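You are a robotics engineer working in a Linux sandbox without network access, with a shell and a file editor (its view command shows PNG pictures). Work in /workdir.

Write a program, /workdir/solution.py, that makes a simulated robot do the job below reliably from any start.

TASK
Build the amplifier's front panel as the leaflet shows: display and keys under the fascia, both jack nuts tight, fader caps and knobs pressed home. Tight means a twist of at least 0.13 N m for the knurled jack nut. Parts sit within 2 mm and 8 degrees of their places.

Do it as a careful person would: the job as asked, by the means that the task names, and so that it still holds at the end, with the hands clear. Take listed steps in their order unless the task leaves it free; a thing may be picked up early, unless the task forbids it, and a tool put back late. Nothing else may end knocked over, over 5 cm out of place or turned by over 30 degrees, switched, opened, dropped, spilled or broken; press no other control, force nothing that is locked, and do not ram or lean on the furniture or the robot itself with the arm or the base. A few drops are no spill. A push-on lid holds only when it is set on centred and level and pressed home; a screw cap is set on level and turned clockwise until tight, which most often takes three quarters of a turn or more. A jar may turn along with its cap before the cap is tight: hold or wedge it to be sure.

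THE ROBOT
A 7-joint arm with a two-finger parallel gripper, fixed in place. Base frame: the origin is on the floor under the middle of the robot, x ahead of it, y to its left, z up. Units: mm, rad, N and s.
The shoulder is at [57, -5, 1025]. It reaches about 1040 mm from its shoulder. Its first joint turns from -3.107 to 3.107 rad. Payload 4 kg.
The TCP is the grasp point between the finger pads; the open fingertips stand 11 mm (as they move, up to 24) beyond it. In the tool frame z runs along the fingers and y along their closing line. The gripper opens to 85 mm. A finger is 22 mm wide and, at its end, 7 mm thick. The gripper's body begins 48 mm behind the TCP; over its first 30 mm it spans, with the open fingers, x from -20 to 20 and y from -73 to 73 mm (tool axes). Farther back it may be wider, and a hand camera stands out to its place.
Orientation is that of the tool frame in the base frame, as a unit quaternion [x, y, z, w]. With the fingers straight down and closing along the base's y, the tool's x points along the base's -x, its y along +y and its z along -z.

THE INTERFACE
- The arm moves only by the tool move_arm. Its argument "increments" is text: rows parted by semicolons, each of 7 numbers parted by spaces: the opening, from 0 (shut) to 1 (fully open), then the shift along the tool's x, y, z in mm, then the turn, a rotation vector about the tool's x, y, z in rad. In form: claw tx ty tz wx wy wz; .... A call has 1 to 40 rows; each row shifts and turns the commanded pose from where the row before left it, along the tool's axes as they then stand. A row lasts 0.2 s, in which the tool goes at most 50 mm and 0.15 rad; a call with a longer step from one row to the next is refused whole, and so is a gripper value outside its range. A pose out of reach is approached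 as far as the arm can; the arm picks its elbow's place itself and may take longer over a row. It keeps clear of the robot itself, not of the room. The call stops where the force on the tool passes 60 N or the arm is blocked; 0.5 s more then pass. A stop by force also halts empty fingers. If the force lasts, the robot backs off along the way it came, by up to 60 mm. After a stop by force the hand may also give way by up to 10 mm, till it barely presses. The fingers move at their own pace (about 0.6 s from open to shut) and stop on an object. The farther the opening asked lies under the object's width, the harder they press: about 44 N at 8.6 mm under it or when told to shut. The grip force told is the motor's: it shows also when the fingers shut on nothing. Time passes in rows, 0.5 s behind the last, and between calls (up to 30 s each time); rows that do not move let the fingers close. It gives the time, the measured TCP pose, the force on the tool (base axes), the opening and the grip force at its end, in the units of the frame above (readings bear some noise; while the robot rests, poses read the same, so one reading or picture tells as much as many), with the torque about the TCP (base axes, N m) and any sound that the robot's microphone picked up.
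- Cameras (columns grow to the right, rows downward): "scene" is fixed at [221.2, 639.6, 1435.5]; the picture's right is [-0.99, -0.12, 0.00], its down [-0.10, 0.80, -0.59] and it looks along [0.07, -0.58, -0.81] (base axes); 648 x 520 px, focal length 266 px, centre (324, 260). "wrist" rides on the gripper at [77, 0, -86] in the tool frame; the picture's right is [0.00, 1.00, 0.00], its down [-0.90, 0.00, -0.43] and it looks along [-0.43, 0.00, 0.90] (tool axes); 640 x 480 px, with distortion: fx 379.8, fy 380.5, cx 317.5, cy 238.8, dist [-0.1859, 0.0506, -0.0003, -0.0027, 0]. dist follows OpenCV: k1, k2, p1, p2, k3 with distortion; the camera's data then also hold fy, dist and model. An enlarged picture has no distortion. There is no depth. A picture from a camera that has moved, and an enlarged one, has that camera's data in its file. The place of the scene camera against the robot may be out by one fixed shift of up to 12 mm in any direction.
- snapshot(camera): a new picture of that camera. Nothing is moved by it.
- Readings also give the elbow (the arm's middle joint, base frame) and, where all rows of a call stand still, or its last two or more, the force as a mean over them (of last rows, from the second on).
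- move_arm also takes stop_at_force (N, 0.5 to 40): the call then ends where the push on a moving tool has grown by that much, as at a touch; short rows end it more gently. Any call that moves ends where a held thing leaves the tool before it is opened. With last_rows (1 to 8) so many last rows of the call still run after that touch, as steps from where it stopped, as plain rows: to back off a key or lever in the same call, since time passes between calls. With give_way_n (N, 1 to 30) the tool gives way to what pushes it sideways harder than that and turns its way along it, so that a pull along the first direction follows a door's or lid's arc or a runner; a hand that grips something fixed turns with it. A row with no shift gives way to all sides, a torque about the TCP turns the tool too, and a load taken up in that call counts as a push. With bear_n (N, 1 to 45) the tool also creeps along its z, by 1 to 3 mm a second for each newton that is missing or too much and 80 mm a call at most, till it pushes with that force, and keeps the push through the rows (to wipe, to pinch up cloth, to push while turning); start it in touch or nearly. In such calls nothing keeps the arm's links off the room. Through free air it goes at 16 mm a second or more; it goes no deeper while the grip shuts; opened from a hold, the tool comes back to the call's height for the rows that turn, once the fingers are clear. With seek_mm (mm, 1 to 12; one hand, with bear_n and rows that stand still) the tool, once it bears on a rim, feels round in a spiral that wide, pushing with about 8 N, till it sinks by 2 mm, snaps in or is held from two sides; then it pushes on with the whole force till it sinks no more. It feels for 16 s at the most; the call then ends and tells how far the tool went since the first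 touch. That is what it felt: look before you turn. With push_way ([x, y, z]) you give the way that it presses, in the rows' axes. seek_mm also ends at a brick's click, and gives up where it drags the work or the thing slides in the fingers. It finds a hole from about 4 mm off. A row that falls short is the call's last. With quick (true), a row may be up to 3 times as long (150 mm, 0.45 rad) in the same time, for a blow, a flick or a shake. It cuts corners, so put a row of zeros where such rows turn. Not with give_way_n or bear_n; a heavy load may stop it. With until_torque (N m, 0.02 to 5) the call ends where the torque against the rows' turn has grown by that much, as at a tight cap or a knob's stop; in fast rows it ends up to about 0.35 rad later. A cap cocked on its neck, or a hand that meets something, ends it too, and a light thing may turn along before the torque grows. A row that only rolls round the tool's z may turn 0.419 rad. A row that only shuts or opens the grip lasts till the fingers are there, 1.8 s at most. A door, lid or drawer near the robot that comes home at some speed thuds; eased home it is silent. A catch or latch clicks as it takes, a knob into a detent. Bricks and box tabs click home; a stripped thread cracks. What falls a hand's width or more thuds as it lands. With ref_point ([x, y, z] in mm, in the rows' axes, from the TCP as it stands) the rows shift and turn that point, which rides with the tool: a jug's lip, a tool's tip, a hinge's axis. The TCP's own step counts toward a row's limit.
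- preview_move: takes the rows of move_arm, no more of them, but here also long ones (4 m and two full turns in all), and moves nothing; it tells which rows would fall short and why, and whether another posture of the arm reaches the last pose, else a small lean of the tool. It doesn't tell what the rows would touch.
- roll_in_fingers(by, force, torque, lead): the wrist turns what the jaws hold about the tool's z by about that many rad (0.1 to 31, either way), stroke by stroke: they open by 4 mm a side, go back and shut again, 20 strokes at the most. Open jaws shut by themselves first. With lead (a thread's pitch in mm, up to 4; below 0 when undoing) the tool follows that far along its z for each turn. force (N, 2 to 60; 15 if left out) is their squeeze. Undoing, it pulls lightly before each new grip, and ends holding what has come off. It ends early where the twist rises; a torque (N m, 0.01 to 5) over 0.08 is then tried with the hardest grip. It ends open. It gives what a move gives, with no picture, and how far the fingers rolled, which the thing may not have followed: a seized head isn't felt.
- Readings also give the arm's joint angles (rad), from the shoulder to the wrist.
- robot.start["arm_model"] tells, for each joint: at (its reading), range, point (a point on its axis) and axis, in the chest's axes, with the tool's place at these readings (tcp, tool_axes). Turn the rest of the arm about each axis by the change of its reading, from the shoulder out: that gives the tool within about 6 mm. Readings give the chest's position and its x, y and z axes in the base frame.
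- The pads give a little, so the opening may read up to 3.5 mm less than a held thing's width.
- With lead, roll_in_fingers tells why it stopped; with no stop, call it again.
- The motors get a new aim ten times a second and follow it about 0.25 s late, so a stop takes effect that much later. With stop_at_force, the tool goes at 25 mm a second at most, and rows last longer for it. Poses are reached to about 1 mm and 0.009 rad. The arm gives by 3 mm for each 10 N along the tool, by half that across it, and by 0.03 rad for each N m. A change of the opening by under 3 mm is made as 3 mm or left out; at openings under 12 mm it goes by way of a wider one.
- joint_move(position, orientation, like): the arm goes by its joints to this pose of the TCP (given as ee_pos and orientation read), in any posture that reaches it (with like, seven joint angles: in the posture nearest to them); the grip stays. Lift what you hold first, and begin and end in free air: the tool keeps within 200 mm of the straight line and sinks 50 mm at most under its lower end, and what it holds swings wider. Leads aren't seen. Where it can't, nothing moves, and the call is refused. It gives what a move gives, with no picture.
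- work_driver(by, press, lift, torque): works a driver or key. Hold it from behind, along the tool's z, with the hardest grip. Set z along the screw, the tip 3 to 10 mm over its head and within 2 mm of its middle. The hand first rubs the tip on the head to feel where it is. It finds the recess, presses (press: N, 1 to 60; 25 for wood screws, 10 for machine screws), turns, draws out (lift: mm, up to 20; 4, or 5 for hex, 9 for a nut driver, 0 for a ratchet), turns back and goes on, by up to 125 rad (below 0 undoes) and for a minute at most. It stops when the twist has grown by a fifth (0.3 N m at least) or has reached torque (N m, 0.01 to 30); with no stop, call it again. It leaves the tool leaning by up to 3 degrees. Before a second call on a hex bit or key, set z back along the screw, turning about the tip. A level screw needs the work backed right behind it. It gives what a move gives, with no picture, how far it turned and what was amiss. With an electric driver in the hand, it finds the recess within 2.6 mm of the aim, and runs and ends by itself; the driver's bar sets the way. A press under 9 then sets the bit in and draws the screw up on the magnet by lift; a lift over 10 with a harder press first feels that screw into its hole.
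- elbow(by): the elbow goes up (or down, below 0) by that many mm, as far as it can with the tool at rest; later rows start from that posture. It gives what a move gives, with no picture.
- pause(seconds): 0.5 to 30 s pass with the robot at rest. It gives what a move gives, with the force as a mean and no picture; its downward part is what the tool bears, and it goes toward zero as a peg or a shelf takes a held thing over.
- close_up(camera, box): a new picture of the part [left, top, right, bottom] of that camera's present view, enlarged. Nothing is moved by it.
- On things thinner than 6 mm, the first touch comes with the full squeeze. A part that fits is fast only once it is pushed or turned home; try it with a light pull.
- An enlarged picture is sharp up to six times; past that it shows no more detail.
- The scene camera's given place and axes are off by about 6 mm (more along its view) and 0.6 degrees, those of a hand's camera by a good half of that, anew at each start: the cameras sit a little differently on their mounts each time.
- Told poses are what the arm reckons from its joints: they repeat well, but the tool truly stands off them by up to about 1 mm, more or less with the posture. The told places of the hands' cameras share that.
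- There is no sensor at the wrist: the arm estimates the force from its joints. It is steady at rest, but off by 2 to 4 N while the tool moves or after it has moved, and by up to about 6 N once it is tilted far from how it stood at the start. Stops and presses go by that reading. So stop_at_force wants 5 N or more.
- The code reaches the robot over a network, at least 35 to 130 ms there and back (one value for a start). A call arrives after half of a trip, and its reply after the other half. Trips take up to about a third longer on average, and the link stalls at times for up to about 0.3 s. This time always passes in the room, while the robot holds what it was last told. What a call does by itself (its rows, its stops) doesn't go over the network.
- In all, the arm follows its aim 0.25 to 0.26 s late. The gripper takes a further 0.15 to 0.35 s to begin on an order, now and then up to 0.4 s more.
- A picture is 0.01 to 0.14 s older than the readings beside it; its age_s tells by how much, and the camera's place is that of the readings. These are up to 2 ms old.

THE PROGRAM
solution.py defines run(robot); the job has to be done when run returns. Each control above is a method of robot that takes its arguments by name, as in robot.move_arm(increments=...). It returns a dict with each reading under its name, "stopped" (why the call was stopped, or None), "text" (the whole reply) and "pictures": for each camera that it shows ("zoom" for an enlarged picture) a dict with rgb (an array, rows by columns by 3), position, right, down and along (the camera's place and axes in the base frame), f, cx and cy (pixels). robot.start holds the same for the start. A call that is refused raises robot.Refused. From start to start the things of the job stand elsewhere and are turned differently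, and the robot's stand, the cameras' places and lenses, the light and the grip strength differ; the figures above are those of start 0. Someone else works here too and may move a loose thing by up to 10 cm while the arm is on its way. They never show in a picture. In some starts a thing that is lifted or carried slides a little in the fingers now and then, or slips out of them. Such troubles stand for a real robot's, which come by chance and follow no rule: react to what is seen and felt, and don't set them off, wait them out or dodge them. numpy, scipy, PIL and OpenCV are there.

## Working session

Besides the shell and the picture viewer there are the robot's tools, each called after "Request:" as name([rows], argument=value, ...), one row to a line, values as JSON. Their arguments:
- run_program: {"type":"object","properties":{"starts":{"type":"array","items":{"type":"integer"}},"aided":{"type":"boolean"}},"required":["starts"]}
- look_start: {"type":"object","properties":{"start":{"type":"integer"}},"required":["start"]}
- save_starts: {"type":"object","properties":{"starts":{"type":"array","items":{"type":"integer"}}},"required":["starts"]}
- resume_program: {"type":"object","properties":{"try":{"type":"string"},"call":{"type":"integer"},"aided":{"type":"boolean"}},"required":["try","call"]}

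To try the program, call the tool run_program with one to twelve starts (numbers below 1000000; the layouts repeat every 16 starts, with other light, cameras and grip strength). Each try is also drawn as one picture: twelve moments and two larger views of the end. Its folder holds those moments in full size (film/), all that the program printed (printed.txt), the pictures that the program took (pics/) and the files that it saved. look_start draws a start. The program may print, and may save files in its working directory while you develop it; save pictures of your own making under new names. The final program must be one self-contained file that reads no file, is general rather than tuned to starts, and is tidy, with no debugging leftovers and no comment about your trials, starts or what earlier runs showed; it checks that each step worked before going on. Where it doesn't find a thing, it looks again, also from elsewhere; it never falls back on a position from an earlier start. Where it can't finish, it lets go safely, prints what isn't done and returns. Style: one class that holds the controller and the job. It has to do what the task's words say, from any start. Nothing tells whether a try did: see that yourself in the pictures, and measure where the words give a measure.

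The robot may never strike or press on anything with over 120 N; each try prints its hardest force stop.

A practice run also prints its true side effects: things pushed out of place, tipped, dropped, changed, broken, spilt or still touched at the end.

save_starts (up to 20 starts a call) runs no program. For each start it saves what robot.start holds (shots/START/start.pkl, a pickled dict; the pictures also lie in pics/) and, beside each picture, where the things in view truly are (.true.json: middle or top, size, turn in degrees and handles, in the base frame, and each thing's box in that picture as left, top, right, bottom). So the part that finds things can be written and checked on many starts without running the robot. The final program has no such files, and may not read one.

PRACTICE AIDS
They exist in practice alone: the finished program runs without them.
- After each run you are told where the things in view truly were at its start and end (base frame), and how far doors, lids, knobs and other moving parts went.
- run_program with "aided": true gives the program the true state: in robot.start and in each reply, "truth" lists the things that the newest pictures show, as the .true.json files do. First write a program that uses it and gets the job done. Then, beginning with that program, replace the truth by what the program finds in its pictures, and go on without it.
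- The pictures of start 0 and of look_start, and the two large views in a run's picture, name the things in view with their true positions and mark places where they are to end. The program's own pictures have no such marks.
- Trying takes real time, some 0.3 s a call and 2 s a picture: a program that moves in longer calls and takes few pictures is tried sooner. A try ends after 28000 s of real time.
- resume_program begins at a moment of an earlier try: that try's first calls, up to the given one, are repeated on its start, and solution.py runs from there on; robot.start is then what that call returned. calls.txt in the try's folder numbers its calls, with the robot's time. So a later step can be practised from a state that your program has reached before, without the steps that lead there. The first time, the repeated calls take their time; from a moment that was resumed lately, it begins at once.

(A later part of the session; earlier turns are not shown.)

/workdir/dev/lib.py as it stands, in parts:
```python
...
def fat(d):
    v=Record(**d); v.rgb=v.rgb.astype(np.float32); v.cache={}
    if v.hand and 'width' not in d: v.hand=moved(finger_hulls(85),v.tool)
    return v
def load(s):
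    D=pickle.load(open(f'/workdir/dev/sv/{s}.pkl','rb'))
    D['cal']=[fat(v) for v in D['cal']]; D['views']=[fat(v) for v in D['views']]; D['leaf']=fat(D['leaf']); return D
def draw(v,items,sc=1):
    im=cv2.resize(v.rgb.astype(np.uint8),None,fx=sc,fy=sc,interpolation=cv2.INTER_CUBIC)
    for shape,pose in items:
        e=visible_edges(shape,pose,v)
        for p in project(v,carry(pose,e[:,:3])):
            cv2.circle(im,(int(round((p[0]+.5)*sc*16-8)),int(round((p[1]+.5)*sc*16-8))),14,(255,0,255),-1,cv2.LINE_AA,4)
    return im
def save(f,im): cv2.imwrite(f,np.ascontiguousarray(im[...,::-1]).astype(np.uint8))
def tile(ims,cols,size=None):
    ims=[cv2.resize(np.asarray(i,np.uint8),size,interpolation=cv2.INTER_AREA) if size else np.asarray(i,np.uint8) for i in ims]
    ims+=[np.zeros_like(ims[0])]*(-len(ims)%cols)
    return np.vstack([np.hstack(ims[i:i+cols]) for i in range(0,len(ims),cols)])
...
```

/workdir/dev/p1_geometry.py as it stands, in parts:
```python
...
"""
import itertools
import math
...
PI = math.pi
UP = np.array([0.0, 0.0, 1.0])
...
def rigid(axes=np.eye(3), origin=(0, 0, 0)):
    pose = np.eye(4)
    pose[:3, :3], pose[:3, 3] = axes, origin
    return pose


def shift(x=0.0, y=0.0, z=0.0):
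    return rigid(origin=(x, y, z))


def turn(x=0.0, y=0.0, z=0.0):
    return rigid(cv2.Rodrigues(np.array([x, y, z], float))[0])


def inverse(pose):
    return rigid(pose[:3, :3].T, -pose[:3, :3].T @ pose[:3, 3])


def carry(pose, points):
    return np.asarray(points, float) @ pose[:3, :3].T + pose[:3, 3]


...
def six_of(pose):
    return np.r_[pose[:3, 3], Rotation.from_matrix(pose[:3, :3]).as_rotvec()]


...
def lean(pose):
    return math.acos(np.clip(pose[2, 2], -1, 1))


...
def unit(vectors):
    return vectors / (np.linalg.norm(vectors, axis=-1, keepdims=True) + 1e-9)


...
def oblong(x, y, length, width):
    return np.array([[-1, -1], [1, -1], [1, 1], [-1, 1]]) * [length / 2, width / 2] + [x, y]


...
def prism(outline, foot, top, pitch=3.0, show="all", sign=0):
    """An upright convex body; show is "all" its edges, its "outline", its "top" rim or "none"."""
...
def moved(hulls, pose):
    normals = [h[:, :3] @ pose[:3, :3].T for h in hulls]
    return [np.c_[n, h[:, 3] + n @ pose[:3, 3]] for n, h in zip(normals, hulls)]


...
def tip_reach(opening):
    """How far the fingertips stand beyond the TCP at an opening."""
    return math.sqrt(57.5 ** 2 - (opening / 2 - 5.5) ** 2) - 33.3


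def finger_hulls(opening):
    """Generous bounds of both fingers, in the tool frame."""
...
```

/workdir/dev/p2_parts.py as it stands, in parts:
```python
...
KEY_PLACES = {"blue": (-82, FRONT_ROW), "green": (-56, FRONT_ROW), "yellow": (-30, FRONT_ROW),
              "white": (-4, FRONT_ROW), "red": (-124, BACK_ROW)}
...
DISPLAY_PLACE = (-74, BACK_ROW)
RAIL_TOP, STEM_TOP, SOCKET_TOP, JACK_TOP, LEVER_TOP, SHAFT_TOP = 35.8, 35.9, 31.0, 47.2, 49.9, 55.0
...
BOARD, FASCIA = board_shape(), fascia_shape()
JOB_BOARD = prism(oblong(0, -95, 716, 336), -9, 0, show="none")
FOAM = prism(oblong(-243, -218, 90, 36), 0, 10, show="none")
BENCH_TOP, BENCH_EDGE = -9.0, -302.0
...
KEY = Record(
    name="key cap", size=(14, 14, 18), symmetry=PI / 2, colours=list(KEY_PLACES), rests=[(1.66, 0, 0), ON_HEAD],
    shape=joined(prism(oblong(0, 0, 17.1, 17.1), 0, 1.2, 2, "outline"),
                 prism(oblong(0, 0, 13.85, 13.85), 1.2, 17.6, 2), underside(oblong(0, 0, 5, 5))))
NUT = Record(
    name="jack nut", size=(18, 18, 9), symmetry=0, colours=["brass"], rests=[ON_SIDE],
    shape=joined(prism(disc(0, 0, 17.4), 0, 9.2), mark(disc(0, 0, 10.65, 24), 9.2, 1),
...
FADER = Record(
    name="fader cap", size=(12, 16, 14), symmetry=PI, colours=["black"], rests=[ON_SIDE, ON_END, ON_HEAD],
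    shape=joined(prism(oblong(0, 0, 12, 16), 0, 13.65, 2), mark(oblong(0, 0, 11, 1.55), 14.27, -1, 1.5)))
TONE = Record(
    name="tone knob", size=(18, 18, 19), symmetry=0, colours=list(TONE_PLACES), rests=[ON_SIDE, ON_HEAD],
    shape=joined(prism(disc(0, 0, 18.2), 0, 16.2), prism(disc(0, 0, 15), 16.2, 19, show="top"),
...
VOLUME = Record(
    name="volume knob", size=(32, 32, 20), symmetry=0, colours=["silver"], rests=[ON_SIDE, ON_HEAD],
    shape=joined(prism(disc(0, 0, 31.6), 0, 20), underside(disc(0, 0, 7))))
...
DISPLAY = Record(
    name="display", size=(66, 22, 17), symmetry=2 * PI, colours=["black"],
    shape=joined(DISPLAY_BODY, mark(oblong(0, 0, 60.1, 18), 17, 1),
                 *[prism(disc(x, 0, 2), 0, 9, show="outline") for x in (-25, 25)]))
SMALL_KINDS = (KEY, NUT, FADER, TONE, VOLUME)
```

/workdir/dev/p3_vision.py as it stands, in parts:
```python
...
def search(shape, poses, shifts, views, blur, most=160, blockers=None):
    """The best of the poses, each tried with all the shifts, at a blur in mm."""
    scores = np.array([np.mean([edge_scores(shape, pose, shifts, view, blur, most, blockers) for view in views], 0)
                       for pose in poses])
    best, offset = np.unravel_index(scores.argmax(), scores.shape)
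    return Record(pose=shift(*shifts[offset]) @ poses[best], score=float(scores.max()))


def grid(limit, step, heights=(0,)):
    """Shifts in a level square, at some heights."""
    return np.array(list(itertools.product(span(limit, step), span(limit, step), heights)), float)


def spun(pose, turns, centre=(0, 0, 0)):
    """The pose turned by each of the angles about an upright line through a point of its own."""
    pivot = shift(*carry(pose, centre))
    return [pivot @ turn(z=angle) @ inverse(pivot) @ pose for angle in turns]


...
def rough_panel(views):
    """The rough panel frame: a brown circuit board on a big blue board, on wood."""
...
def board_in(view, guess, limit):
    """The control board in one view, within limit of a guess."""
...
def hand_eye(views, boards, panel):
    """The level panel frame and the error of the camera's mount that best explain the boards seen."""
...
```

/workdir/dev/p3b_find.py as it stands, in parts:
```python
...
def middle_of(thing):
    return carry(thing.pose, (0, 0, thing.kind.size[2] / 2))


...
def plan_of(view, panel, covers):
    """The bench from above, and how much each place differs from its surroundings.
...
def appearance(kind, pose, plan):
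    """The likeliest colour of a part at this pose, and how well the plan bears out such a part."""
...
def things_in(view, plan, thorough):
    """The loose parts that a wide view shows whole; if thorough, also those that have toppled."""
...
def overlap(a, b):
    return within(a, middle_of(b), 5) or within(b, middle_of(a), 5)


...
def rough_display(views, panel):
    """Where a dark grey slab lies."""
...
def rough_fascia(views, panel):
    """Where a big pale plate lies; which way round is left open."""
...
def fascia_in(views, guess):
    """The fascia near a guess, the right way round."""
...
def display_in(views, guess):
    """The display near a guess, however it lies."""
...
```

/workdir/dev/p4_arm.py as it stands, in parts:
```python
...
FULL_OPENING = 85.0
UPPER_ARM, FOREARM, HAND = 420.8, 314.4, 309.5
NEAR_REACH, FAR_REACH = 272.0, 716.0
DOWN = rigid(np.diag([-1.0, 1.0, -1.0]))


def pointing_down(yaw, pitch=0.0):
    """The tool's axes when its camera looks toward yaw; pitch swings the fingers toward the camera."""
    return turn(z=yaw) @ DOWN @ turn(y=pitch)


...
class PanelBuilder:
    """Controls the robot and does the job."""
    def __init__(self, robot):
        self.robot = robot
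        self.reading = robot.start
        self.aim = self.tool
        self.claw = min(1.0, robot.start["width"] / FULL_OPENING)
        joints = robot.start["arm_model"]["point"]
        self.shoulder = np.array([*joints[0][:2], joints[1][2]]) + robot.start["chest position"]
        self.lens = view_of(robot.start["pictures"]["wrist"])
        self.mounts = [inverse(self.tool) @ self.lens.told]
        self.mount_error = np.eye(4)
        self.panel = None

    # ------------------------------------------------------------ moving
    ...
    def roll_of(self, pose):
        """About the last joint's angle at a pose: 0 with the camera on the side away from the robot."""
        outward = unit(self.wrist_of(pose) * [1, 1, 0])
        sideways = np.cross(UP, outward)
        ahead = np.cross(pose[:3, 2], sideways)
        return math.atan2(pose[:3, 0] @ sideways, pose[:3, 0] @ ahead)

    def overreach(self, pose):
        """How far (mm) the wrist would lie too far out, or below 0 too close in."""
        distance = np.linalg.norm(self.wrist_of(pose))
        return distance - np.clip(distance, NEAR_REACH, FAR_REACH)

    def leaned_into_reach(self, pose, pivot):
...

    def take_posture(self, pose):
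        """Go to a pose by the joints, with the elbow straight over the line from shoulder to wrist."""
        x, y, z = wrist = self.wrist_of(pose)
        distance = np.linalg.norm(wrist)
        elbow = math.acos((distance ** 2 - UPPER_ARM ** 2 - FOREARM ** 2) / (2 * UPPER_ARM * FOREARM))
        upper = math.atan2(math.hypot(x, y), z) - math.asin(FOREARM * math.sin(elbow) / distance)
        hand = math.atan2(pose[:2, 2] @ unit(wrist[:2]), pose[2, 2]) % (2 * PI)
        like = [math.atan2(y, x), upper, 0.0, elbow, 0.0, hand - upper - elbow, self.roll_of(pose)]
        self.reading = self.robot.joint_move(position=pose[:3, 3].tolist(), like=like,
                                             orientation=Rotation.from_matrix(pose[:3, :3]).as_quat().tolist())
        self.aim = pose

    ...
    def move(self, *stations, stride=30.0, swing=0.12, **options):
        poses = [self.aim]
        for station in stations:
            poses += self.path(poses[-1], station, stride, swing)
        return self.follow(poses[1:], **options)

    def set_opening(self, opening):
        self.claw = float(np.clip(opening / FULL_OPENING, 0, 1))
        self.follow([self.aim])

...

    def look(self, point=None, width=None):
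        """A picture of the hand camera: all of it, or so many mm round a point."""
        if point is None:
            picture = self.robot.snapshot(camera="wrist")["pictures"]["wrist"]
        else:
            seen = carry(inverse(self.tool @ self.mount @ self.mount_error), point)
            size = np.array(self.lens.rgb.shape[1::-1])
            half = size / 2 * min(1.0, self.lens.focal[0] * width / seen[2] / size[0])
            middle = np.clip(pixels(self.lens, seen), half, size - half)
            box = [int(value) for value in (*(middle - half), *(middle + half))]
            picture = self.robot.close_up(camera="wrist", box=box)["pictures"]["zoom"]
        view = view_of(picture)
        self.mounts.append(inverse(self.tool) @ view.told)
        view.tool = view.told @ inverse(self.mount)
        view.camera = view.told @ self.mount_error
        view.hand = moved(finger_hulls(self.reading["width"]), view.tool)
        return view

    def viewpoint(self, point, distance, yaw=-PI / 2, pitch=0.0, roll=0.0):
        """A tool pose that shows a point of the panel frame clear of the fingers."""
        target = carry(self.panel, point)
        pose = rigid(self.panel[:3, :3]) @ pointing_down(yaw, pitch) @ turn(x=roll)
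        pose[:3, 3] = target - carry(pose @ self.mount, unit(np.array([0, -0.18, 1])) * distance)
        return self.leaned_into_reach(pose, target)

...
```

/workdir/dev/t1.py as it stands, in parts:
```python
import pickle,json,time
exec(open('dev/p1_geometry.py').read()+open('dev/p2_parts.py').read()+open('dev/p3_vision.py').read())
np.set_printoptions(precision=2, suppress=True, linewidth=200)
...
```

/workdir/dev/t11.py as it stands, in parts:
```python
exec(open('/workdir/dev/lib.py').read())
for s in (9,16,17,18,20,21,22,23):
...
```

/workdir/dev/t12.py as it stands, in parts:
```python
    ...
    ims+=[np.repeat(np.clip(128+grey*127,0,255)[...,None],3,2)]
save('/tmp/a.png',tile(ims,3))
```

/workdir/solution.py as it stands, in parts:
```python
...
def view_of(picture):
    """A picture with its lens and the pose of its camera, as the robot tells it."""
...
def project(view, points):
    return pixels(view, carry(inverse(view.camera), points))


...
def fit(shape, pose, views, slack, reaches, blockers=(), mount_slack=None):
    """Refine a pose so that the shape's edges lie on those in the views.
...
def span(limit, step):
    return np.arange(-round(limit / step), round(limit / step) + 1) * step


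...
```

```bash
cd /workdir; python - <<'E'
s=open('dev/p4_arm.py').read()
i=s.index('    def viewpoint(')
s=s[:i]+'''    def viewpoint(self, target, distance, yaw=-PI / 2, pitch=0.0, roll=0.0, rise=0.18):
        """A tool pose that shows a point, so far above the picture's middle; yaw is in the panel frame."""
        pose = rigid(self.panel[:3, :3]) @ pointing_down(yaw, pitch) @ turn(x=roll)
        pose[:3, 3] = target - carry(pose @ self.mount, unit(np.array([0, -rise, 1])) * distance)
        return self.leaned_into_reach(pose, target)

    def find_panel(self):
        """Find the control board, first roughly and then by its edges."""
        views = [view_of(self.robot.start["pictures"]["scene"])]
        self.panel = rough_panel(views)
        self.take_posture(self.viewpoint(carry(self.panel, (0, -60, 0)), 400, pitch=0.15))
        found = board_in(self.look(), self.panel, 54)
        found = board_in(self.look(), found.pose, 12) if found.support < 0.7 else found
        self.panel = found.pose
        return found

    def calibrate(self):
        """Measure how the hand camera truly sits, from views of the control board."""
        views, boards = [], []
        for yaw, pitch, roll in ((-PI, 0, 0), (-PI / 2, 0, 0.35), (-PI / 2, -0.4, 0), (-PI / 2, 0.3, 0),
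                                 (-PI / 2, 0, -0.35), (0, 0, 0), (-PI / 2, 0, 0)):
            self.move(self.viewpoint(carry(self.panel, (0, 0, 30)), 190, yaw, pitch, roll))
            view = self.look()
            board = board_in(view, self.panel, 18)
            if board.support > 0.7:
                views.append(view)
                boards.append(board)
        self.panel, self.mount_error = hand_eye(views, boards, self.panel)
        return boards
'''
s=s.replace('''        self.panel = None
''','''        self.panel = self.fascia = None
        self.loose, self.mounted = [], []
''')
s=s.replace('''    def set_opening(''','''    def travel(self, goal):
        """Go to a pose by way of a height that is clear of everything on the bench."""
        level = max(self.aim[2, 3], goal[2, 3], self.panel[2, 3] + CLEAR_HEIGHT)
        raised = [shift(z=level - pose[2, 3]) @ pose for pose in (self.aim, goal)]
        return self.move(*[self.leaned_into_reach(pose, pose[:3, 3]) for pose in raised], goal)

    def set_opening(''')
s=s.replace("NEAR_REACH, FAR_REACH = 272.0, 716.0\n","NEAR_REACH, FAR_REACH = 272.0, 716.0\nCLEAR_HEIGHT = 125.0\n")
s=s.replace('''    def take_posture(self, pose):
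        """Go to a pose by the joints, with the elbow straight over the line from shoulder to wrist."""
        x, y, z = wrist''','''    def posture(self, pose):
        """About the joint angles at a pose, with the elbow straight over the line from shoulder to wrist."""
        x, y, z = wrist''')
s=s.replace('''        like = [math.atan2(y, x), upper, 0.0, elbow, 0.0, hand - upper - elbow, self.roll_of(pose)]
        self.reading = self.robot.joint_move(position=pose[:3, 3].tolist(), like=like,''','''        return [math.atan2(y, x), upper, 0.0, elbow, 0.0, hand - upper - elbow, self.roll_of(pose)]

    def strain(self, pose):
        """How awkward a pose is for the arm; infinite beyond its limits."""
        if self.overreach(pose) or lean(pose @ DOWN) > 1.2:
            return np.inf
        _, _, _, elbow, _, bend, roll = self.posture(pose)
        if abs(bend) > 1.95 or abs(roll) > 2.85:
            return np.inf
        return lean(pose @ DOWN) + 0.04 * roll ** 2 + max(0.0, 0.6 - elbow) + 2 * max(0.0, abs(bend) - 1.75)

    def take_posture(self, pose):
        self.reading = self.robot.joint_move(position=pose[:3, 3].tolist(), like=self.posture(pose),''')
s=s.replace('''    def look(self, point=None, width=None):''','''    def look(self, point=None, width=None, opening=0.0):''').replace('''finger_hulls(self.reading["width"])''','''finger_hulls(max(opening, self.reading["width"]))''')
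s=s.replace('''        view.tool = view.told''','''        view.opening = max(opening, self.reading["width"])
        view.tool = view.told''').replace('''finger_hulls(max(opening, self.reading["width"]))''','finger_hulls(view.opening)')
open('dev/p4_arm.py','w').write(s)
s=open('dev/lib.py').read()
s=s.replace("'width' not in d","'opening' not in d")
open('dev/lib.py','w').write(s)
s=open('dev/p2_parts.py').read()
s=s.replace('size=(14, 14, 18), ','size=(14, 14, 18), pinch=13, seat=27.9, ').replace('size=(18, 18, 9), ','size=(18, 18, 9), pinch=8.5, seat=37.8, ').replace('size=(12, 16, 14), ','size=(12, 16, 14), pinch=10, seat=39.9, ').replace('size=(18, 18, 19), ','size=(18, 18, 19), pinch=12, seat=41.0, ').replace('size=(32, 32, 20), ','size=(32, 32, 20), pinch=13, seat=41.0, ').replace('size=(66, 22, 17), ','size=(66, 22, 17), pinch=14, seat=22.0, ')
open('dev/p2_parts.py','w').write(s)
E
cat > dev/p3c_room.py <<'E'


# ---------------------------------------------------------------- room for the hand

@functools.lru_cache(None)
def hand_points(opening):
    """Points on the outside of the fingers, the gripper, its camera and the wrist, in the tool frame."""
    def block(xs, ys, zs, pitch):
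        axes = [np.linspace(low, high, 1 + math.ceil(abs(high - low) / pitch)) for low, high in (xs, ys, zs)]
        return np.array(list(itertools.product(*axes)))

    tip, half = tip_reach(opening), opening / 2
    blocks = [block((-40, 40), (-48, 48), (-300, -70), 40), block((40, 102), (-48, 48), (-125, -68), 16)]
    for side in (-1, 1):
        blocks += [block((-11, 11), (side * half, side * (half + 7)), (tip, tip), 2.5),
                   block((-11, 11), (side * half, side * (half + 8)), (tip - 12, tip - 12), 4),
                   block((-11, 11), (side * half, side * (half + 13)), (tip - 24, tip - 24), 4),
                   block((-20, 20), (side * half, side * (half + 31)), (-70, tip - 38), 10)]
    return np.vstack(blocks)


def height_map(panel, bodies):
    """The heights over the panel frame, on a 1 mm grid, of the bench and of (shape, pose) bodies on it."""
    room = Record(origin=np.array([-620, -520]), frame=inverse(panel))
    x, y = np.meshgrid(np.arange(1240) + room.origin[0], np.arange(840) + room.origin[1])
    heights = np.where(y < BENCH_EDGE - 10, -200, np.where(abs(x) > 420, 40, BENCH_TOP))
    heights = np.where(y > 95, 3 * (y - 90), heights).astype(np.float32)
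    bodies = [(JOB_BOARD, panel), (FOAM, panel), (BOARD, panel), *bodies]
    blocks = [carry(room.frame @ pose, corners) for shape, pose in bodies for corners in shape.corners]
    for corners in sorted(blocks, key=lambda corners: corners[:, 2].max()):
        outline = cv2.convexHull(np.rint(corners[:, :2] - room.origin).astype(np.int32))
        cv2.fillConvexPoly(heights, outline, float(corners[:, 2].max()))
    room.grown = {margin: cv2.dilate(heights, cv2.getStructuringElement(cv2.MORPH_ELLIPSE, (2 * margin + 1,) * 2))
                  for margin in (1, 3, 6)}
    return room


def crowding(room, pose, openings):
    """How close the hand comes to things at a pose; infinite if it would touch."""
    points = carry(room.frame @ pose, np.vstack([hand_points(opening) for opening in openings]))
    column, row = np.rint(points[:, :2] - room.origin).astype(int).clip(0, (1239, 839)).T
    gaps = [(points[:, 2] - heights[row, column]).min() for heights in room.grown.values()]
    return np.inf if gaps[0] < 1.0 else 0.5 * (gaps[1] < 1.0) + 0.1 * (gaps[2] < 1.0) + 0.2 * max(0.0, 2.5 - gaps[0])


def alike(kind, pose):
    """All the poses in which the part looks the same."""
    return [pose @ turn(z=angle) for angle in np.arange(0, 2 * PI - 0.01, kind.symmetry or PI / 12)]


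def grasps_of(kind):
    """The ways to take a part: poses of the tool in the part's frame."""
    for yaw in np.arange(0, (kind.symmetry or 0.1) - 0.01, PI / 2):
        width = kind.size[0] if round(yaw / (PI / 2)) % 2 else kind.size[1]
        for pitch, depth in itertools.product(np.radians(np.arange(-180, 180, 5)), (6, 4, 2)):
            tool = shift(z=kind.pinch) @ pointing_down(yaw, pitch) @ shift(z=depth - tip_reach(width))
            yield Record(tool=tool, width=width, cost=0.08 * (6 - depth))
E
sed -i 's/^import itertools/import functools\nimport itertools/' dev/p1_geometry.py
cat > dev/p5_job.py <<'E'

    # ------------------------------------------------------------ finding the parts

    def covers(self):
        hulls = moved(prism(oblong(0, 0, 340, 108), 0, 40).hulls + prism(oblong(-243, -218, 94, 40), 0, 11).hulls, self.panel)
        if self.fascia is not None:
            hulls += moved(prism(oblong(0, 0, 326, 94), 0, 8).hulls + FASCIA.hulls, self.fascia)
        return hulls

    def take_stock(self, view, thorough=False):
        """Bring the list of loose parts up to date with a wide view."""
        plan = plan_of(view, self.panel, self.covers())
        seen = things_in(view, plan, thorough)
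        self.loose = seen + [thing for thing in self.loose if not appearance(thing.kind, thing.pose, plan).whole
                             and not any(overlap(thing, other) for other in seen)]

    def survey(self):
        self.set_opening(FULL_OPENING)
        views = []
        for x, y in ((0, -60), (260, -20), (260, -225), (0, -245), (-260, -225), (-260, -20)):
            self.travel(self.viewpoint(carry(self.panel, (x, y, 0)), 300, pitch=0.15))
            views.append(self.look())
        return views

    def room(self, apart=None):
        bodies = [(thing.kind.shape, thing.pose) for thing in self.loose if apart is None or not overlap(thing, apart)]
        bodies += [(kind.shape, self.panel @ place) for kind, place in self.mounted]
        return height_map(self.panel, bodies + ([] if self.fascia is None else [(FASCIA, self.fascia)]))

    def measure_display(self, guess):
        middle = carry(guess, 12 * UP)
        views = []
        for pitch, roll in ((-0.1, 0.35), (-0.1, -0.35), (0.65, 0)):
            self.travel(self.viewpoint(middle, 230, pitch=pitch, roll=roll))
            views.append(self.look(middle, 140))
        found = display_in(views, guess)
        return Record(kind=DISPLAY, colour="black", pose=found.pose, support=found.support, views=views)

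    def measure_part(self, thing):
        self.travel(self.viewpoint(middle_of(thing), 215, rise=0.0))
        view = self.look(middle_of(thing), 70)
        kind = thing.kind
        rough = search(kind.shape, spun(thing.pose, span(0.3, 0.06) if kind.symmetry else [0]), grid(8, 0.7), [view], 0.6)
        found = fit(kind.shape, rough.pose, [view], (2, 2, 0.1, 0, 0, 0.1 if kind.symmetry else 0), (1.5, 1, 0.7))
        return Record(kind=kind, colour=thing.colour, pose=found.pose, support=found.support, views=[view])

    # ------------------------------------------------------------ taking and carrying

    def plan(self, thing, goals):
        """The best grasp that takes the thing and brings it to one of the goals."""
        room, kind = self.room(thing), thing.kind

        def cost(pose, grasp, gap):
            tool = pose @ grasp.tool
            strain = self.strain(tool)
            if strain < np.inf and abs(tool[2, 1]) < 0.5:
                return strain + crowding(room, tool, (grasp.width, grasp.width + gap))
            return np.inf

        starts = alike(kind, thing.pose)
        best = Record(cost=np.inf)
        for grasp in grasps_of(kind):
            if (thing.pose @ grasp.tool)[2, 2] > 0 and kind.symmetry:
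                continue
            ends = [cost(goal, grasp, RELEASE_GAP) for goal in goals]
            if 2 * min(ends) + grasp.cost < best.cost:
                takes = [cost(pose, grasp, TAKE_GAP) for pose in starts]
                total = min(takes) + 2 * min(ends) + grasp.cost
                if total < best.cost:
                    best = Record(cost=total, grasp=grasp, start=starts[np.argmin(takes)], goal=goals[np.argmin(ends)])
        return best if best.cost < np.inf else None

    def take(self, thing, plan):
        """Grip the thing and lift it; gives its pose in the hand, or None."""
        tool, width = plan.start @ plan.grasp.tool, plan.grasp.width
        way_up = unit(UP - tool[:3, 1] * tool[2, 1])
        self.claw = min(1.0, (width + TAKE_GAP) / FULL_OPENING)
        self.travel(shift(*way_up * 28) @ tool)
        if not self.move(tool, stride=4, stop_at_force=10):
            print('blocked',self.reading['text'])
            return None
        self.set_opening(0)
        held = inverse(self.tool) @ plan.start
        return held

    def in_hand(self, kind, held, width, view=None):
        view = view or self.look(carry(self.tool @ held, (0, 0, kind.size[2] / 2)), 100 if kind is DISPLAY else 50, width)
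        centre = shift(z=kind.pinch)
        found = fit(kind.shape, view.tool @ held, [view], (1, 1, 0.7, 0.02, 0.02, 0.02 if kind.symmetry else 0), (2, 1.5, 1, 0.7, 0.5))
        found.view, found.held = view, inverse(view.tool) @ found.pose
        return found
E
sed -i 's/^CLEAR_HEIGHT = 125.0/CLEAR_HEIGHT = 125.0\nTAKE_GAP, RELEASE_GAP = 11, 5/' dev/p4_arm.py
cat > dev/xh.py <<'E'


import pickle
np.set_printoptions(precision=2, suppress=True, linewidth=200)
S=np.array([1,1,1,1e3,1e3,1e3])
def slim(v):
    d=dict(vars(v)); d['rgb']=v.rgb.astype(np.uint8); d['cache']={}; return d
LOG=[]
def keep(tag,view,**k):
    LOG.append(dict(tag=tag,view=slim(view),**k)); pickle.dump(LOG,open('data.pkl','wb'))
def start(robot):
    b=PanelBuilder(robot)
    f=b.find_panel(); B=b.calibrate(); print('cal',round(f.support,2),len(B),six_of(b.panel)*[1,1,1,1e3,1e3,57.3],six_of(b.mount_error)*S)
    V=b.survey(); b.fascia=fascia_in(V,rough_fascia(V,b.panel)).pose
    for v in V: b.take_stock(v)
    print([(t.colour[:3],t.kind.name[:3],round(t.merit,2)) for t in b.loose])
    return b,V
E
cat > dev/x2.py <<'E'
def trial(b,thing,place,top):
    kind=thing.kind; seat=shift(*place,kind.seat)
    p=b.plan(thing,alike(kind,b.panel@seat)); g=p.grasp
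    print(kind.name,'sup',round(thing.support,2),'cost',round(p.cost,2),'w',g.width,'lean',round(lean(p.goal@g.tool@DOWN),2),'roll',round(b.roll_of(p.goal@g.tool),2))
    held=b.take(thing,p); print(' width',b.reading['width'],b.reading['finger_force'],'prior',six_of(g.tool@held)*S)
    b.move(shift(z=25)@b.aim)
    f=b.in_hand(kind,held,g.width); print(' inhand',round(f.support,2),six_of(g.tool@f.held)*S); keep(kind.name,f.view,pose=f.pose,prior=f.view.tool@held)
    hover=top+5-kind.seat
    b.travel(shift(z=hover)@p.goal@inverse(f.held))
    v=b.look(carry(b.panel,(*place,top)),130,g.width)
    f=b.in_hand(kind,f.held,g.width,v); print(' inhand',round(f.support,2),six_of(g.tool@f.held)*S)
    bl=moved(kind.shape.hulls,f.pose)+[h for k,pl in b.mounted for h in moved(k.shape.hulls,b.panel@pl)]
    fb=fit(BOARD,b.panel,[v],(2,2,2,.003,.003,.004),(3,2,1.5,1,.7),bl); keep('hover',v,pose=f.pose,board=fb.pose,kind=kind.name)
    print(' board',round(fb.support,2),fb.count,six_of(inverse(b.panel@seat)@fb.pose@seat)*S)
    goal=fb.pose@inverse(b.panel)@p.goal
    f0=None
    for h in np.arange(hover-2,-22,-1.5):
        b.move(shift(z=h)@goal@inverse(f.held)); b.aim=shift(z=h)@goal@inverse(f.held)
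        F=np.array(b.reading['force']); f0=F if f0 is None else f0
        e=carry(inverse(fb.pose),(b.tool@f.held)[:3,3])-[*place,0]
        print('  ',round(h+kind.seat,1),e,b.panel[:3,:3].T@(F-f0),[l for l in b.reading['text'].split('\n') if 'ound' in l or 'click' in l])
        if (F-f0)[2]>45 or b.reading['stopped']: break
    b.move(shift(z=(F-f0)[2]*.3)@b.aim)
    b.set_opening(g.width+RELEASE_GAP); b.move(shift(z=30)@b.aim)
    b.mounted.append((kind,seat)); b.loose=[t for t in b.loose if not overlap(t,thing)]
    v=b.look(carry(b.panel,(*place,top)),100); keep('after',v)
def run(robot):
    b,V=start(robot)
    d=b.measure_display(rough_display(V,b.panel))
    for v in d.views: keep('disp',v,pose=d.pose)
    trial(b,d,DISPLAY_PLACE,SOCKET_TOP)
    for c in ('blue','green'):
        t=max((t for t in b.loose if t.kind is KEY and t.colour==c),key=lambda t:t.merit)
        trial(b,b.measure_part(t),KEY_PLACES[c],STEM_TOP)
    print(b.reading['text'])
    sc=view_of(robot.start['pictures']['scene'])
    for yaw in (0,PI/2):
        pose=shift(300,480,1080)@pointing_down(yaw-2.03,0); b.travel(pose)
        u,w=project(sc,carry(pose,(0,0,-60)))
        z=view_of(robot.close_up(camera='scene',box=[int(u-80),int(w-60),int(u+80),int(w+60)])['pictures']['zoom']); keep('scene',z,tool=b.tool,width=b.reading['width'])
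E
cat > dev/mk.sh <<'E'
cd /workdir; cat dev/p[0-9]*_*.py dev/xh.py dev/$1.py > solution.py; python -c "import ast;ast.parse(open('solution.py').read())"
E
ls dev/p[0-9]*_*.py; sh dev/mk.sh x2
```

```text
dev/p1_geometry.py
dev/p2_parts.py
dev/p3_vision.py
dev/p3b_find.py
dev/p3c_room.py
dev/p4_arm.py
dev/p5_job.py
```

Request:
run_program(starts=[21], aided=true)

```text
start 21: the program ran to its end; ended at 183 s after 143 calls; force stops 0; side effects: none; picture: runs/010_start21/film.png
truly, at the start (base frame, mm): fascia plate middle [529.0, 132.0, 766.0], turned -51.0 degrees; display module middle [383.0, 434.0, 758.0], turned 31.0 degrees; key cap middle [448.0, 466.0, 758.0], turned -56.0 degrees; key cap middle [480.0, 428.0, 758.0], turned -51.0 degrees; key cap middle [512.0, 389.0, 758.0], turned -46.0 degrees; key cap middle [422.0, 412.0, 758.0], turned -56.0 degrees; key cap middle [453.0, 373.0, 758.0], turned -51.0 degrees; knurled jack nut middle [346.0, 370.0, 753.0], turned -51.0 degrees; knurled jack nut middle [380.0, 334.0, 753.0], turned 22.0 degrees; fader cap middle [386.0, 156.0, 756.0], turned -55.0 degrees; fader cap middle [421.0, 114.0, 756.0], turned -51.0 degrees; fader cap middle [456.0, 71.0, 756.0], turned -47.0 degrees; fader cap middle [491.0, 29.0, 756.0], turned -55.0 degrees; fader cap middle [519.0, 5.0, 756.0], turned 154.0 degrees; tone knob middle [730.0, 5.0, 758.0], turned -51.0 degrees; tone knob middle [756.0, -57.0, 758.0], turned -51.0 degrees
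truly, at the end (base frame, mm): fascia plate middle [530.0, 132.0, 766.0], turned -51.0 degrees; display module middle [601.0, 286.0, 783.0], turned -51.0 degrees; key cap middle [449.0, 466.0, 758.0], turned -56.0 degrees; key cap middle [561.0, 264.0, 787.0], turned -141.0 degrees; key cap middle [578.0, 244.0, 787.0], turned -51.0 degrees; key cap middle [422.0, 412.0, 758.0], turned -56.0 degrees; key cap middle [454.0, 374.0, 758.0], turned -51.0 degrees; knurled jack nut middle [347.0, 370.0, 753.0], turned -51.0 degrees; knurled jack nut middle [380.0, 334.0, 753.0], turned 22.0 degrees; fader cap middle [386.0, 156.0, 756.0], turned -55.0 degrees; fader cap middle [421.0, 114.0, 756.0], turned -51.0 degrees; fader cap middle [456.0, 71.0, 756.0], turned -47.0 degrees; fader cap middle [491.0, 29.0, 756.0], turned -55.0 degrees; fader cap middle [519.0, 6.0, 756.0], turned 154.0 degrees; tone knob middle [730.0, 6.0, 758.0], turned -51.0 degrees; tone knob middle [756.0, -57.0, 758.0], turned -51.0 degrees
.3 ] []
   25.4 [-0.08  0.23 29.63] [-1.19 -3.67  7.6 ] []
   23.9 [-0.08  0.23 29.53] [-1.28 -4.25  9.2 ] []
   22.4 [-0.41 -0.01 28.73] [-1.98 -5.74  9.  ] []
   20.9 [-0.39  0.05 28.73] [-1.75 -6.57 12.5 ] []
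   19.4 [-0.39  0.05 28.73] [-1.93 -7.59 15.4 ] []
   17.9 [-0.33  0.02 28.73] [-1.92 -8.37 17.3 ] []
   16.4 [-0.33  0.02 28.73] [-2.11 -9.38 20.4 ] []
   14.9 [-0.33  0.02 28.73] [ -2.25 -10.04  22.3 ] []
   13.4 [-0.33  0.02 28.73] [ -2.5  -11.13  25.5 ] []
   11.9 [-0.26  0.1  28.73] [ -2.49 -11.91  27.2 ] []
   10.4 [-0.3   0.18 28.73] [ -2.59 -12.98  29.9 ] []
   8.9 [-0.32  0.22 28.63] [ -2.87 -13.79  32.  ] []
   7.4 [-0.3   0.28 28.63] [ -3.09 -14.39  33.6 ] []
key cap sup 0.95 cost 0.43 w 14 lean 0.0 roll -1.33
 width 14.0 40.0 prior [ 0.07  1.3  -0.06 -4.76 -4.17  2.99]
 inhand 0.83 [-0.16  0.63 -0.09 -2.32 -3.79  5.98]
 inhand 0.74 [-0.24  0.58 -0.08 -2.03 -4.3   6.83]
 board 0.78 46 [ 0.05  0.81  0.18  0.03  0.16 -0.39]
   38.9 [-0.54  0.13 38.49] [0. 0. 0.] []
   37.4 [-0.6   0.06 37.99] [-1.28 -1.41  0.3 ] []
   35.9 [-0.55  0.27 36.39] [-2.07 -2.06 -1.5 ] []
   34.4 [-0.51  0.49 35.29] [-1.86 -1.97 -1.4 ] []
   32.9 [-0.48  0.21 35.09] [-2.  -3.4  1.5] []
   31.4 [-0.59 -0.08 34.99] [-2.29 -4.07  3.2 ] []
   29.9 [-0.64 -0.3  34.49] [-1.84 -5.73  5.  ] []
   28.4 [-0.05 -0.89 28.99] [-2.2  -2.85 -1.  ] []
   26.9 [-0.03 -1.03 28.79] [-1.47 -2.28  0.3 ] []
   25.4 [-0.06 -0.98 28.79] [-1.78 -3.45  3.6 ] []
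   23.9 [-0.06 -0.98 28.79] [-1.8  -3.95  5.1 ] []
   22.4 [-0.   -0.95 28.79] [-2.08 -5.4   8.3 ] []
   20.9 [-0.   -0.95 28.79] [-2.24 -5.91 10.1 ] []
   19.4 [ 0.06 -0.87 28.79] [-2.48 -7.14 13.3 ] []
   17.9 [ 0.03 -0.82 28.79] [-2.65 -7.52 14.6 ] []
   16.4 [ 0.03 -0.82 28.79] [-2.88 -8.75 17.8 ] []
   14.9 [ 0.03 -0.82 28.79] [-3.03 -9.4  19.5 ] []
   13.4 [ 0.03 -0.82 28.79] [ -3.15 -10.34  22.3 ] []
   11.9 [ 0.1  -0.74 28.79] [ -3.34 -11.21  24.4 ] []
   10.4 [ 0.18 -0.77 28.79] [ -3.67 -12.24  27.5 ] []
   8.9 [ 0.12 -0.79 28.69] [ -3.73 -12.96  29.4 ] []
   7.4 [ 0.19 -0.72 28.69] [ -3.98 -14.05  32.3 ] []
clock: 173.2
ee_pos: [578.4, 245.5, 827.6]
orientation: [0.902, -0.431, 0.001, 0.003]
force: [0.2, 1.8, 1.1]
torque: [-0.34, -0.03, -0.07]
width: 18.8
finger_force: 0.0
joint angles: [0.382, 0.838, -0.115, 1.312, 0.11, 1.002, -1.412]
elbow: [351.8, 110.8, 1306.8]
joints allow a turn about the tool's z of: [2.269, -5.061]
chest position: [0.0, 0.1, 1024.8]
chest axes: [[1.0, 0.0, 0.0], [0.0, 1.0, 0.0], [0.0, 0.0, 1.0]]
```

```bash
cd /workdir; head -42 runs/010_start21/printed.txt; cat > dev/show.py <<'E'
exec(open('/workdir/dev/lib.py').read())
import sys
L=pickle.load(open(glob.glob(f'/workdir/runs/{sys.argv[1]}*/data.pkl')[0],'rb'))
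K={k.name:k for k in SMALL_KINDS+(DISPLAY,)}; K['disp']=DISPLAY
if len(sys.argv)==2: print([(i,l['tag']) for i,l in enumerate(L)]); sys.exit()
ims=[]
for i in sys.argv[2:]:
    l=L[int(i)]; v=fat(l['view']); it=[]
    k=K.get(l.get('kind',l['tag']))
    if k and 'pose' in l: it.append((k.shape,l['pose']))
    if 'board' in l: it.append((BOARD,l['board']))
    if 'fascia' in l: it.append((FASCIA,l['fascia']))
    im=draw(v,it)
    if 'tool' in l:
        for p in project(v,carry(l['tool'],hand_points(round(l['width'])))): cv2.circle(im,(int(p[0]),int(p[1])),1,(0,255,0),-1)
    cv2.putText(im,i+' '+l['tag'],(5,18),0,.6,(255,255,0),2)
    ims.append(cv2.resize(im,(640,480)))
save('/tmp/a.png',tile(ims,min(3,len(ims))))
E
python dev/show.py 010; python dev/show.py 010 3 4 5 6 7 11 12 13
```

```text
cal 0.88 7 [630.17 214.25 748.77   0.     0.   -50.78] [ 0.49  1.6  -4.97  3.34  2.    2.25]
[('bra', 'jac', 0.75), ('bra', 'jac', 0.64), ('whi', 'key', 0.6), ('yel', 'key', 0.59), ('red', 'key', 0.59), ('blu', 'key', 0.49), ('gre', 'key', 0.48), ('bla', 'fad', 0.31), ('bla', 'fad', 0.28), ('bla', 'fad', 0.24), ('bla', 'fad', 0.72), ('bla', 'fad', 0.69), ('bla', 'fad', 0.69), ('blu', 'ton', 0.19), ('red', 'ton', 0.69), ('bla', 'fad', 0.61), ('bla', 'fad', 0.59), ('sil', 'vol', 0.81), ('gre', 'ton', 0.51), ('blu', 'ton', 0.39)]
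display sup 0.82 cost 0.32 w 22 lean 0.0 roll -1.37
 width 22.0 40.1 prior [-0.05 -0.71  0.83 -0.81 -2.52  3.51]
 inhand 0.77 [ 0.08 -0.23  0.78 -4.67 -5.79  1.25]
 inhand 0.87 [ 0.17 -0.2   0.84 -3.99  0.58  1.51]
 board 0.67 51 [ 0.17 -0.08  0.34  0.13 -0.01  0.23]
   34.0 [-0.12  0.4  34.1 ] [0. 0. 0.] []
   32.5 [-0.06  2.05 33.6 ] [-0.85  2.12  1.1 ] []
   31.0 [-0.15  2.03 32.7 ] [-1.53  3.19  2.5 ] []
   29.5 [-0.2   2.03 32.1 ] [-0.02  2.34  5.1 ] []
   28.0 [-0.15  2.03 31.9 ] [-0.33  3.24  5.7 ] []
   26.5 [-0.15  2.03 31.6 ] [-0.43  2.16  8.5 ] []
   25.0 [-0.04  1.9  31.4 ] [-0.26  0.47 10.9 ] []
   23.5 [-0.13  1.89 31.1 ] [-1.24  1.01 11.4 ] []
   22.0 [-0.04  1.9  31.  ] [-1.38 -1.06 13.1 ] []
   20.5 [ 0.01  1.9  29.9 ] [-2.26 -1.51 14.3 ] []
   19.0 [-0.04  1.9  29.6 ] [-1.73 -2.59 15.8 ] []
   17.5 [ 0.08  2.01 29.4 ] [-1.5  -3.42 17.  ] []
   16.0 [ 0.21  2.16 29.  ] [-1.61 -4.5  19.9 ] []
   14.5 [ 0.21  2.16 25.  ] [-2.28 -4.85 15.9 ] []
   13.0 [ 0.21  2.16 25.  ] [-2.83 -3.63 16.3 ] []
   11.5 [ 0.27  2.24 24.9 ] [-2.55 -6.44 19.7 ] []
   10.0 [ 0.27  2.24 24.9 ] [-3.22 -5.37 20.8 ] []
   8.5 [ 0.27  2.24 24.9 ] [-3.31 -6.59 23.7 ] []
   7.0 [ 0.27  2.24 24.9 ] [-3.49 -6.96 25.2 ] []
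   5.5 [ 0.27  2.24 24.9 ] [-3.72 -8.19 28.1 ] []
   4.0 [ 0.27  2.24 24.9 ] [-3.8  -8.77 29.6 ] []
   2.5 [ 0.27  2.24 24.9 ] [ -4.03 -10.    32.6 ] []
   1.0 [ 0.33  2.32 24.9 ] [ -4.17 -10.8   34.1 ] []
key cap sup 0.97 cost 0.29 w 14 lean 0.0 roll 0.2
 width 14.0 39.7 prior [-0.3  -0.6  -0.46  5.33 -1.89  3.5 ]
 inhand 0.57 [ 0.03 -0.51 -0.35  4.97 -2.15  2.41]
 inhand 0.69 [-0.01 -0.27 -0.38  3.98 -3.37  1.47]
 board 0.71 66 [ 0.09  0.24  0.34  0.05  0.32 -0.3 ]
   38.9 [-0.08  0.23 39.53] [0. 0. 0.] []
   37.4 [-0.29 -0.06 38.03] [-0.19 -1.65  0.9 ] []
   35.9 [-0.21 -0.12 37.13] [-1.02 -0.46  0.9 ] []
   34.4 [-0.52  0.13 34.23] [-0.53 -0.34  0.1 ] []
   32.9 [-0.28  0.14 33.63] [-1.23 -1.19  0.8 ] []
   31.4 [-0.37  0.   32.23] [-1.21 -0.69 -0.1 ] []
   29.9 [-0.14  0.25 30.03] [-1.05 -2.24  0.3 ] []Traceback (most recent call last):
  File "/workdir/dev/show.py", line 1, in <module>
    exec(open('/workdir/dev/lib.py').read())
    ~~~~^^^^^^^^^^^^^^^^^^^^^^^^^^^^^^^^^^^^
  File "<string>", line 2, in <module>
  File "/workdir/dev/p5_job.py", line 4
    def covers(self):
IndentationError: unexpected indent
Traceback (most recent call last):
  File "/workdir/dev/show.py", line 1, in <module>
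    exec(open('/workdir/dev/lib.py').read())
    ~~~~^^^^^^^^^^^^^^^^^^^^^^^^^^^^^^^^^^^^
  File "<string>", line 2, in <module>
  File "/workdir/dev/p5_job.py", line 4
    def covers(self):
IndentationError: unexpected indent
```

View /tmp/a.png

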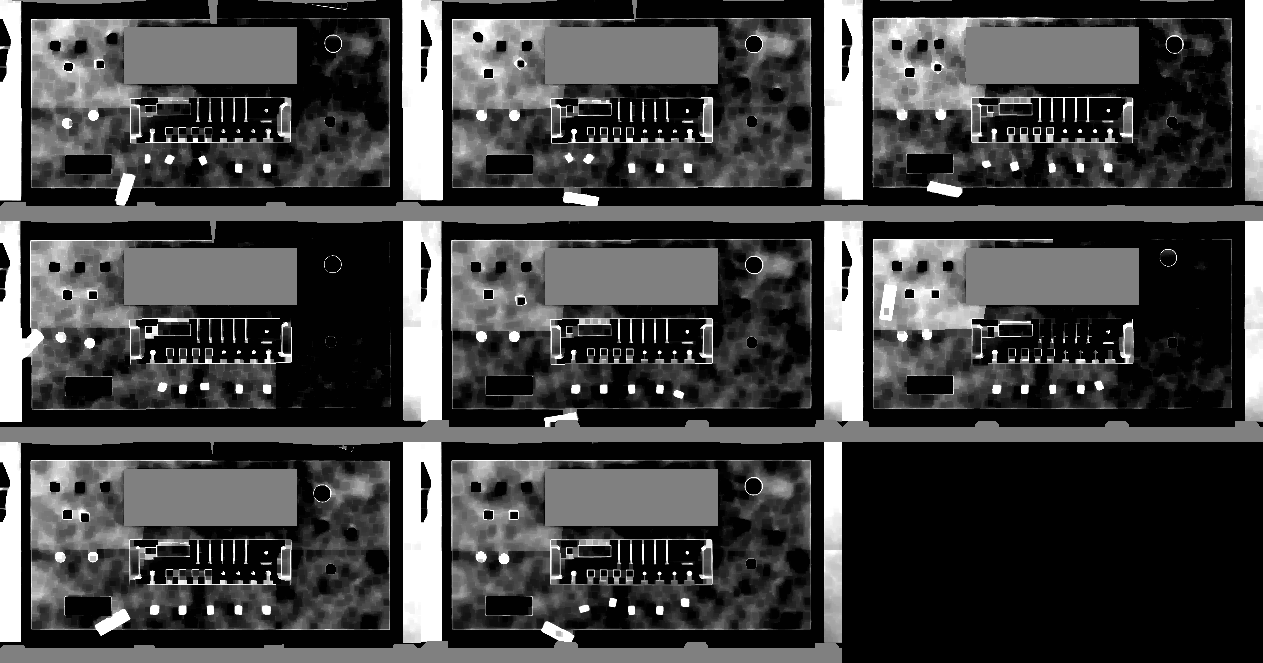

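```bash
cd /workdir; python - <<'E'
s=open('dev/lib.py').read().split('\n')
s[1]="exec(compile(''.join(open(_f).read() for _f in sorted(glob.glob('/workdir/dev/p[0-9]*_*.py'))),'all','exec'))"
open('dev/lib.py','w').write('\n'.join(s))
E
python dev/show.py 010; python dev/show.py 010 3 4 5 6 7 11 12 13
```

```text
[(0, 'disp'), (1, 'disp'), (2, 'disp'), (3, 'display'), (4, 'hover'), (5, 'after'), (6, 'key cap'), (7, 'hover'), (8, 'after'), (9, 'key cap'), (10, 'hover'), (11, 'after'), (12, 'scene'), (13, 'scene')]
```

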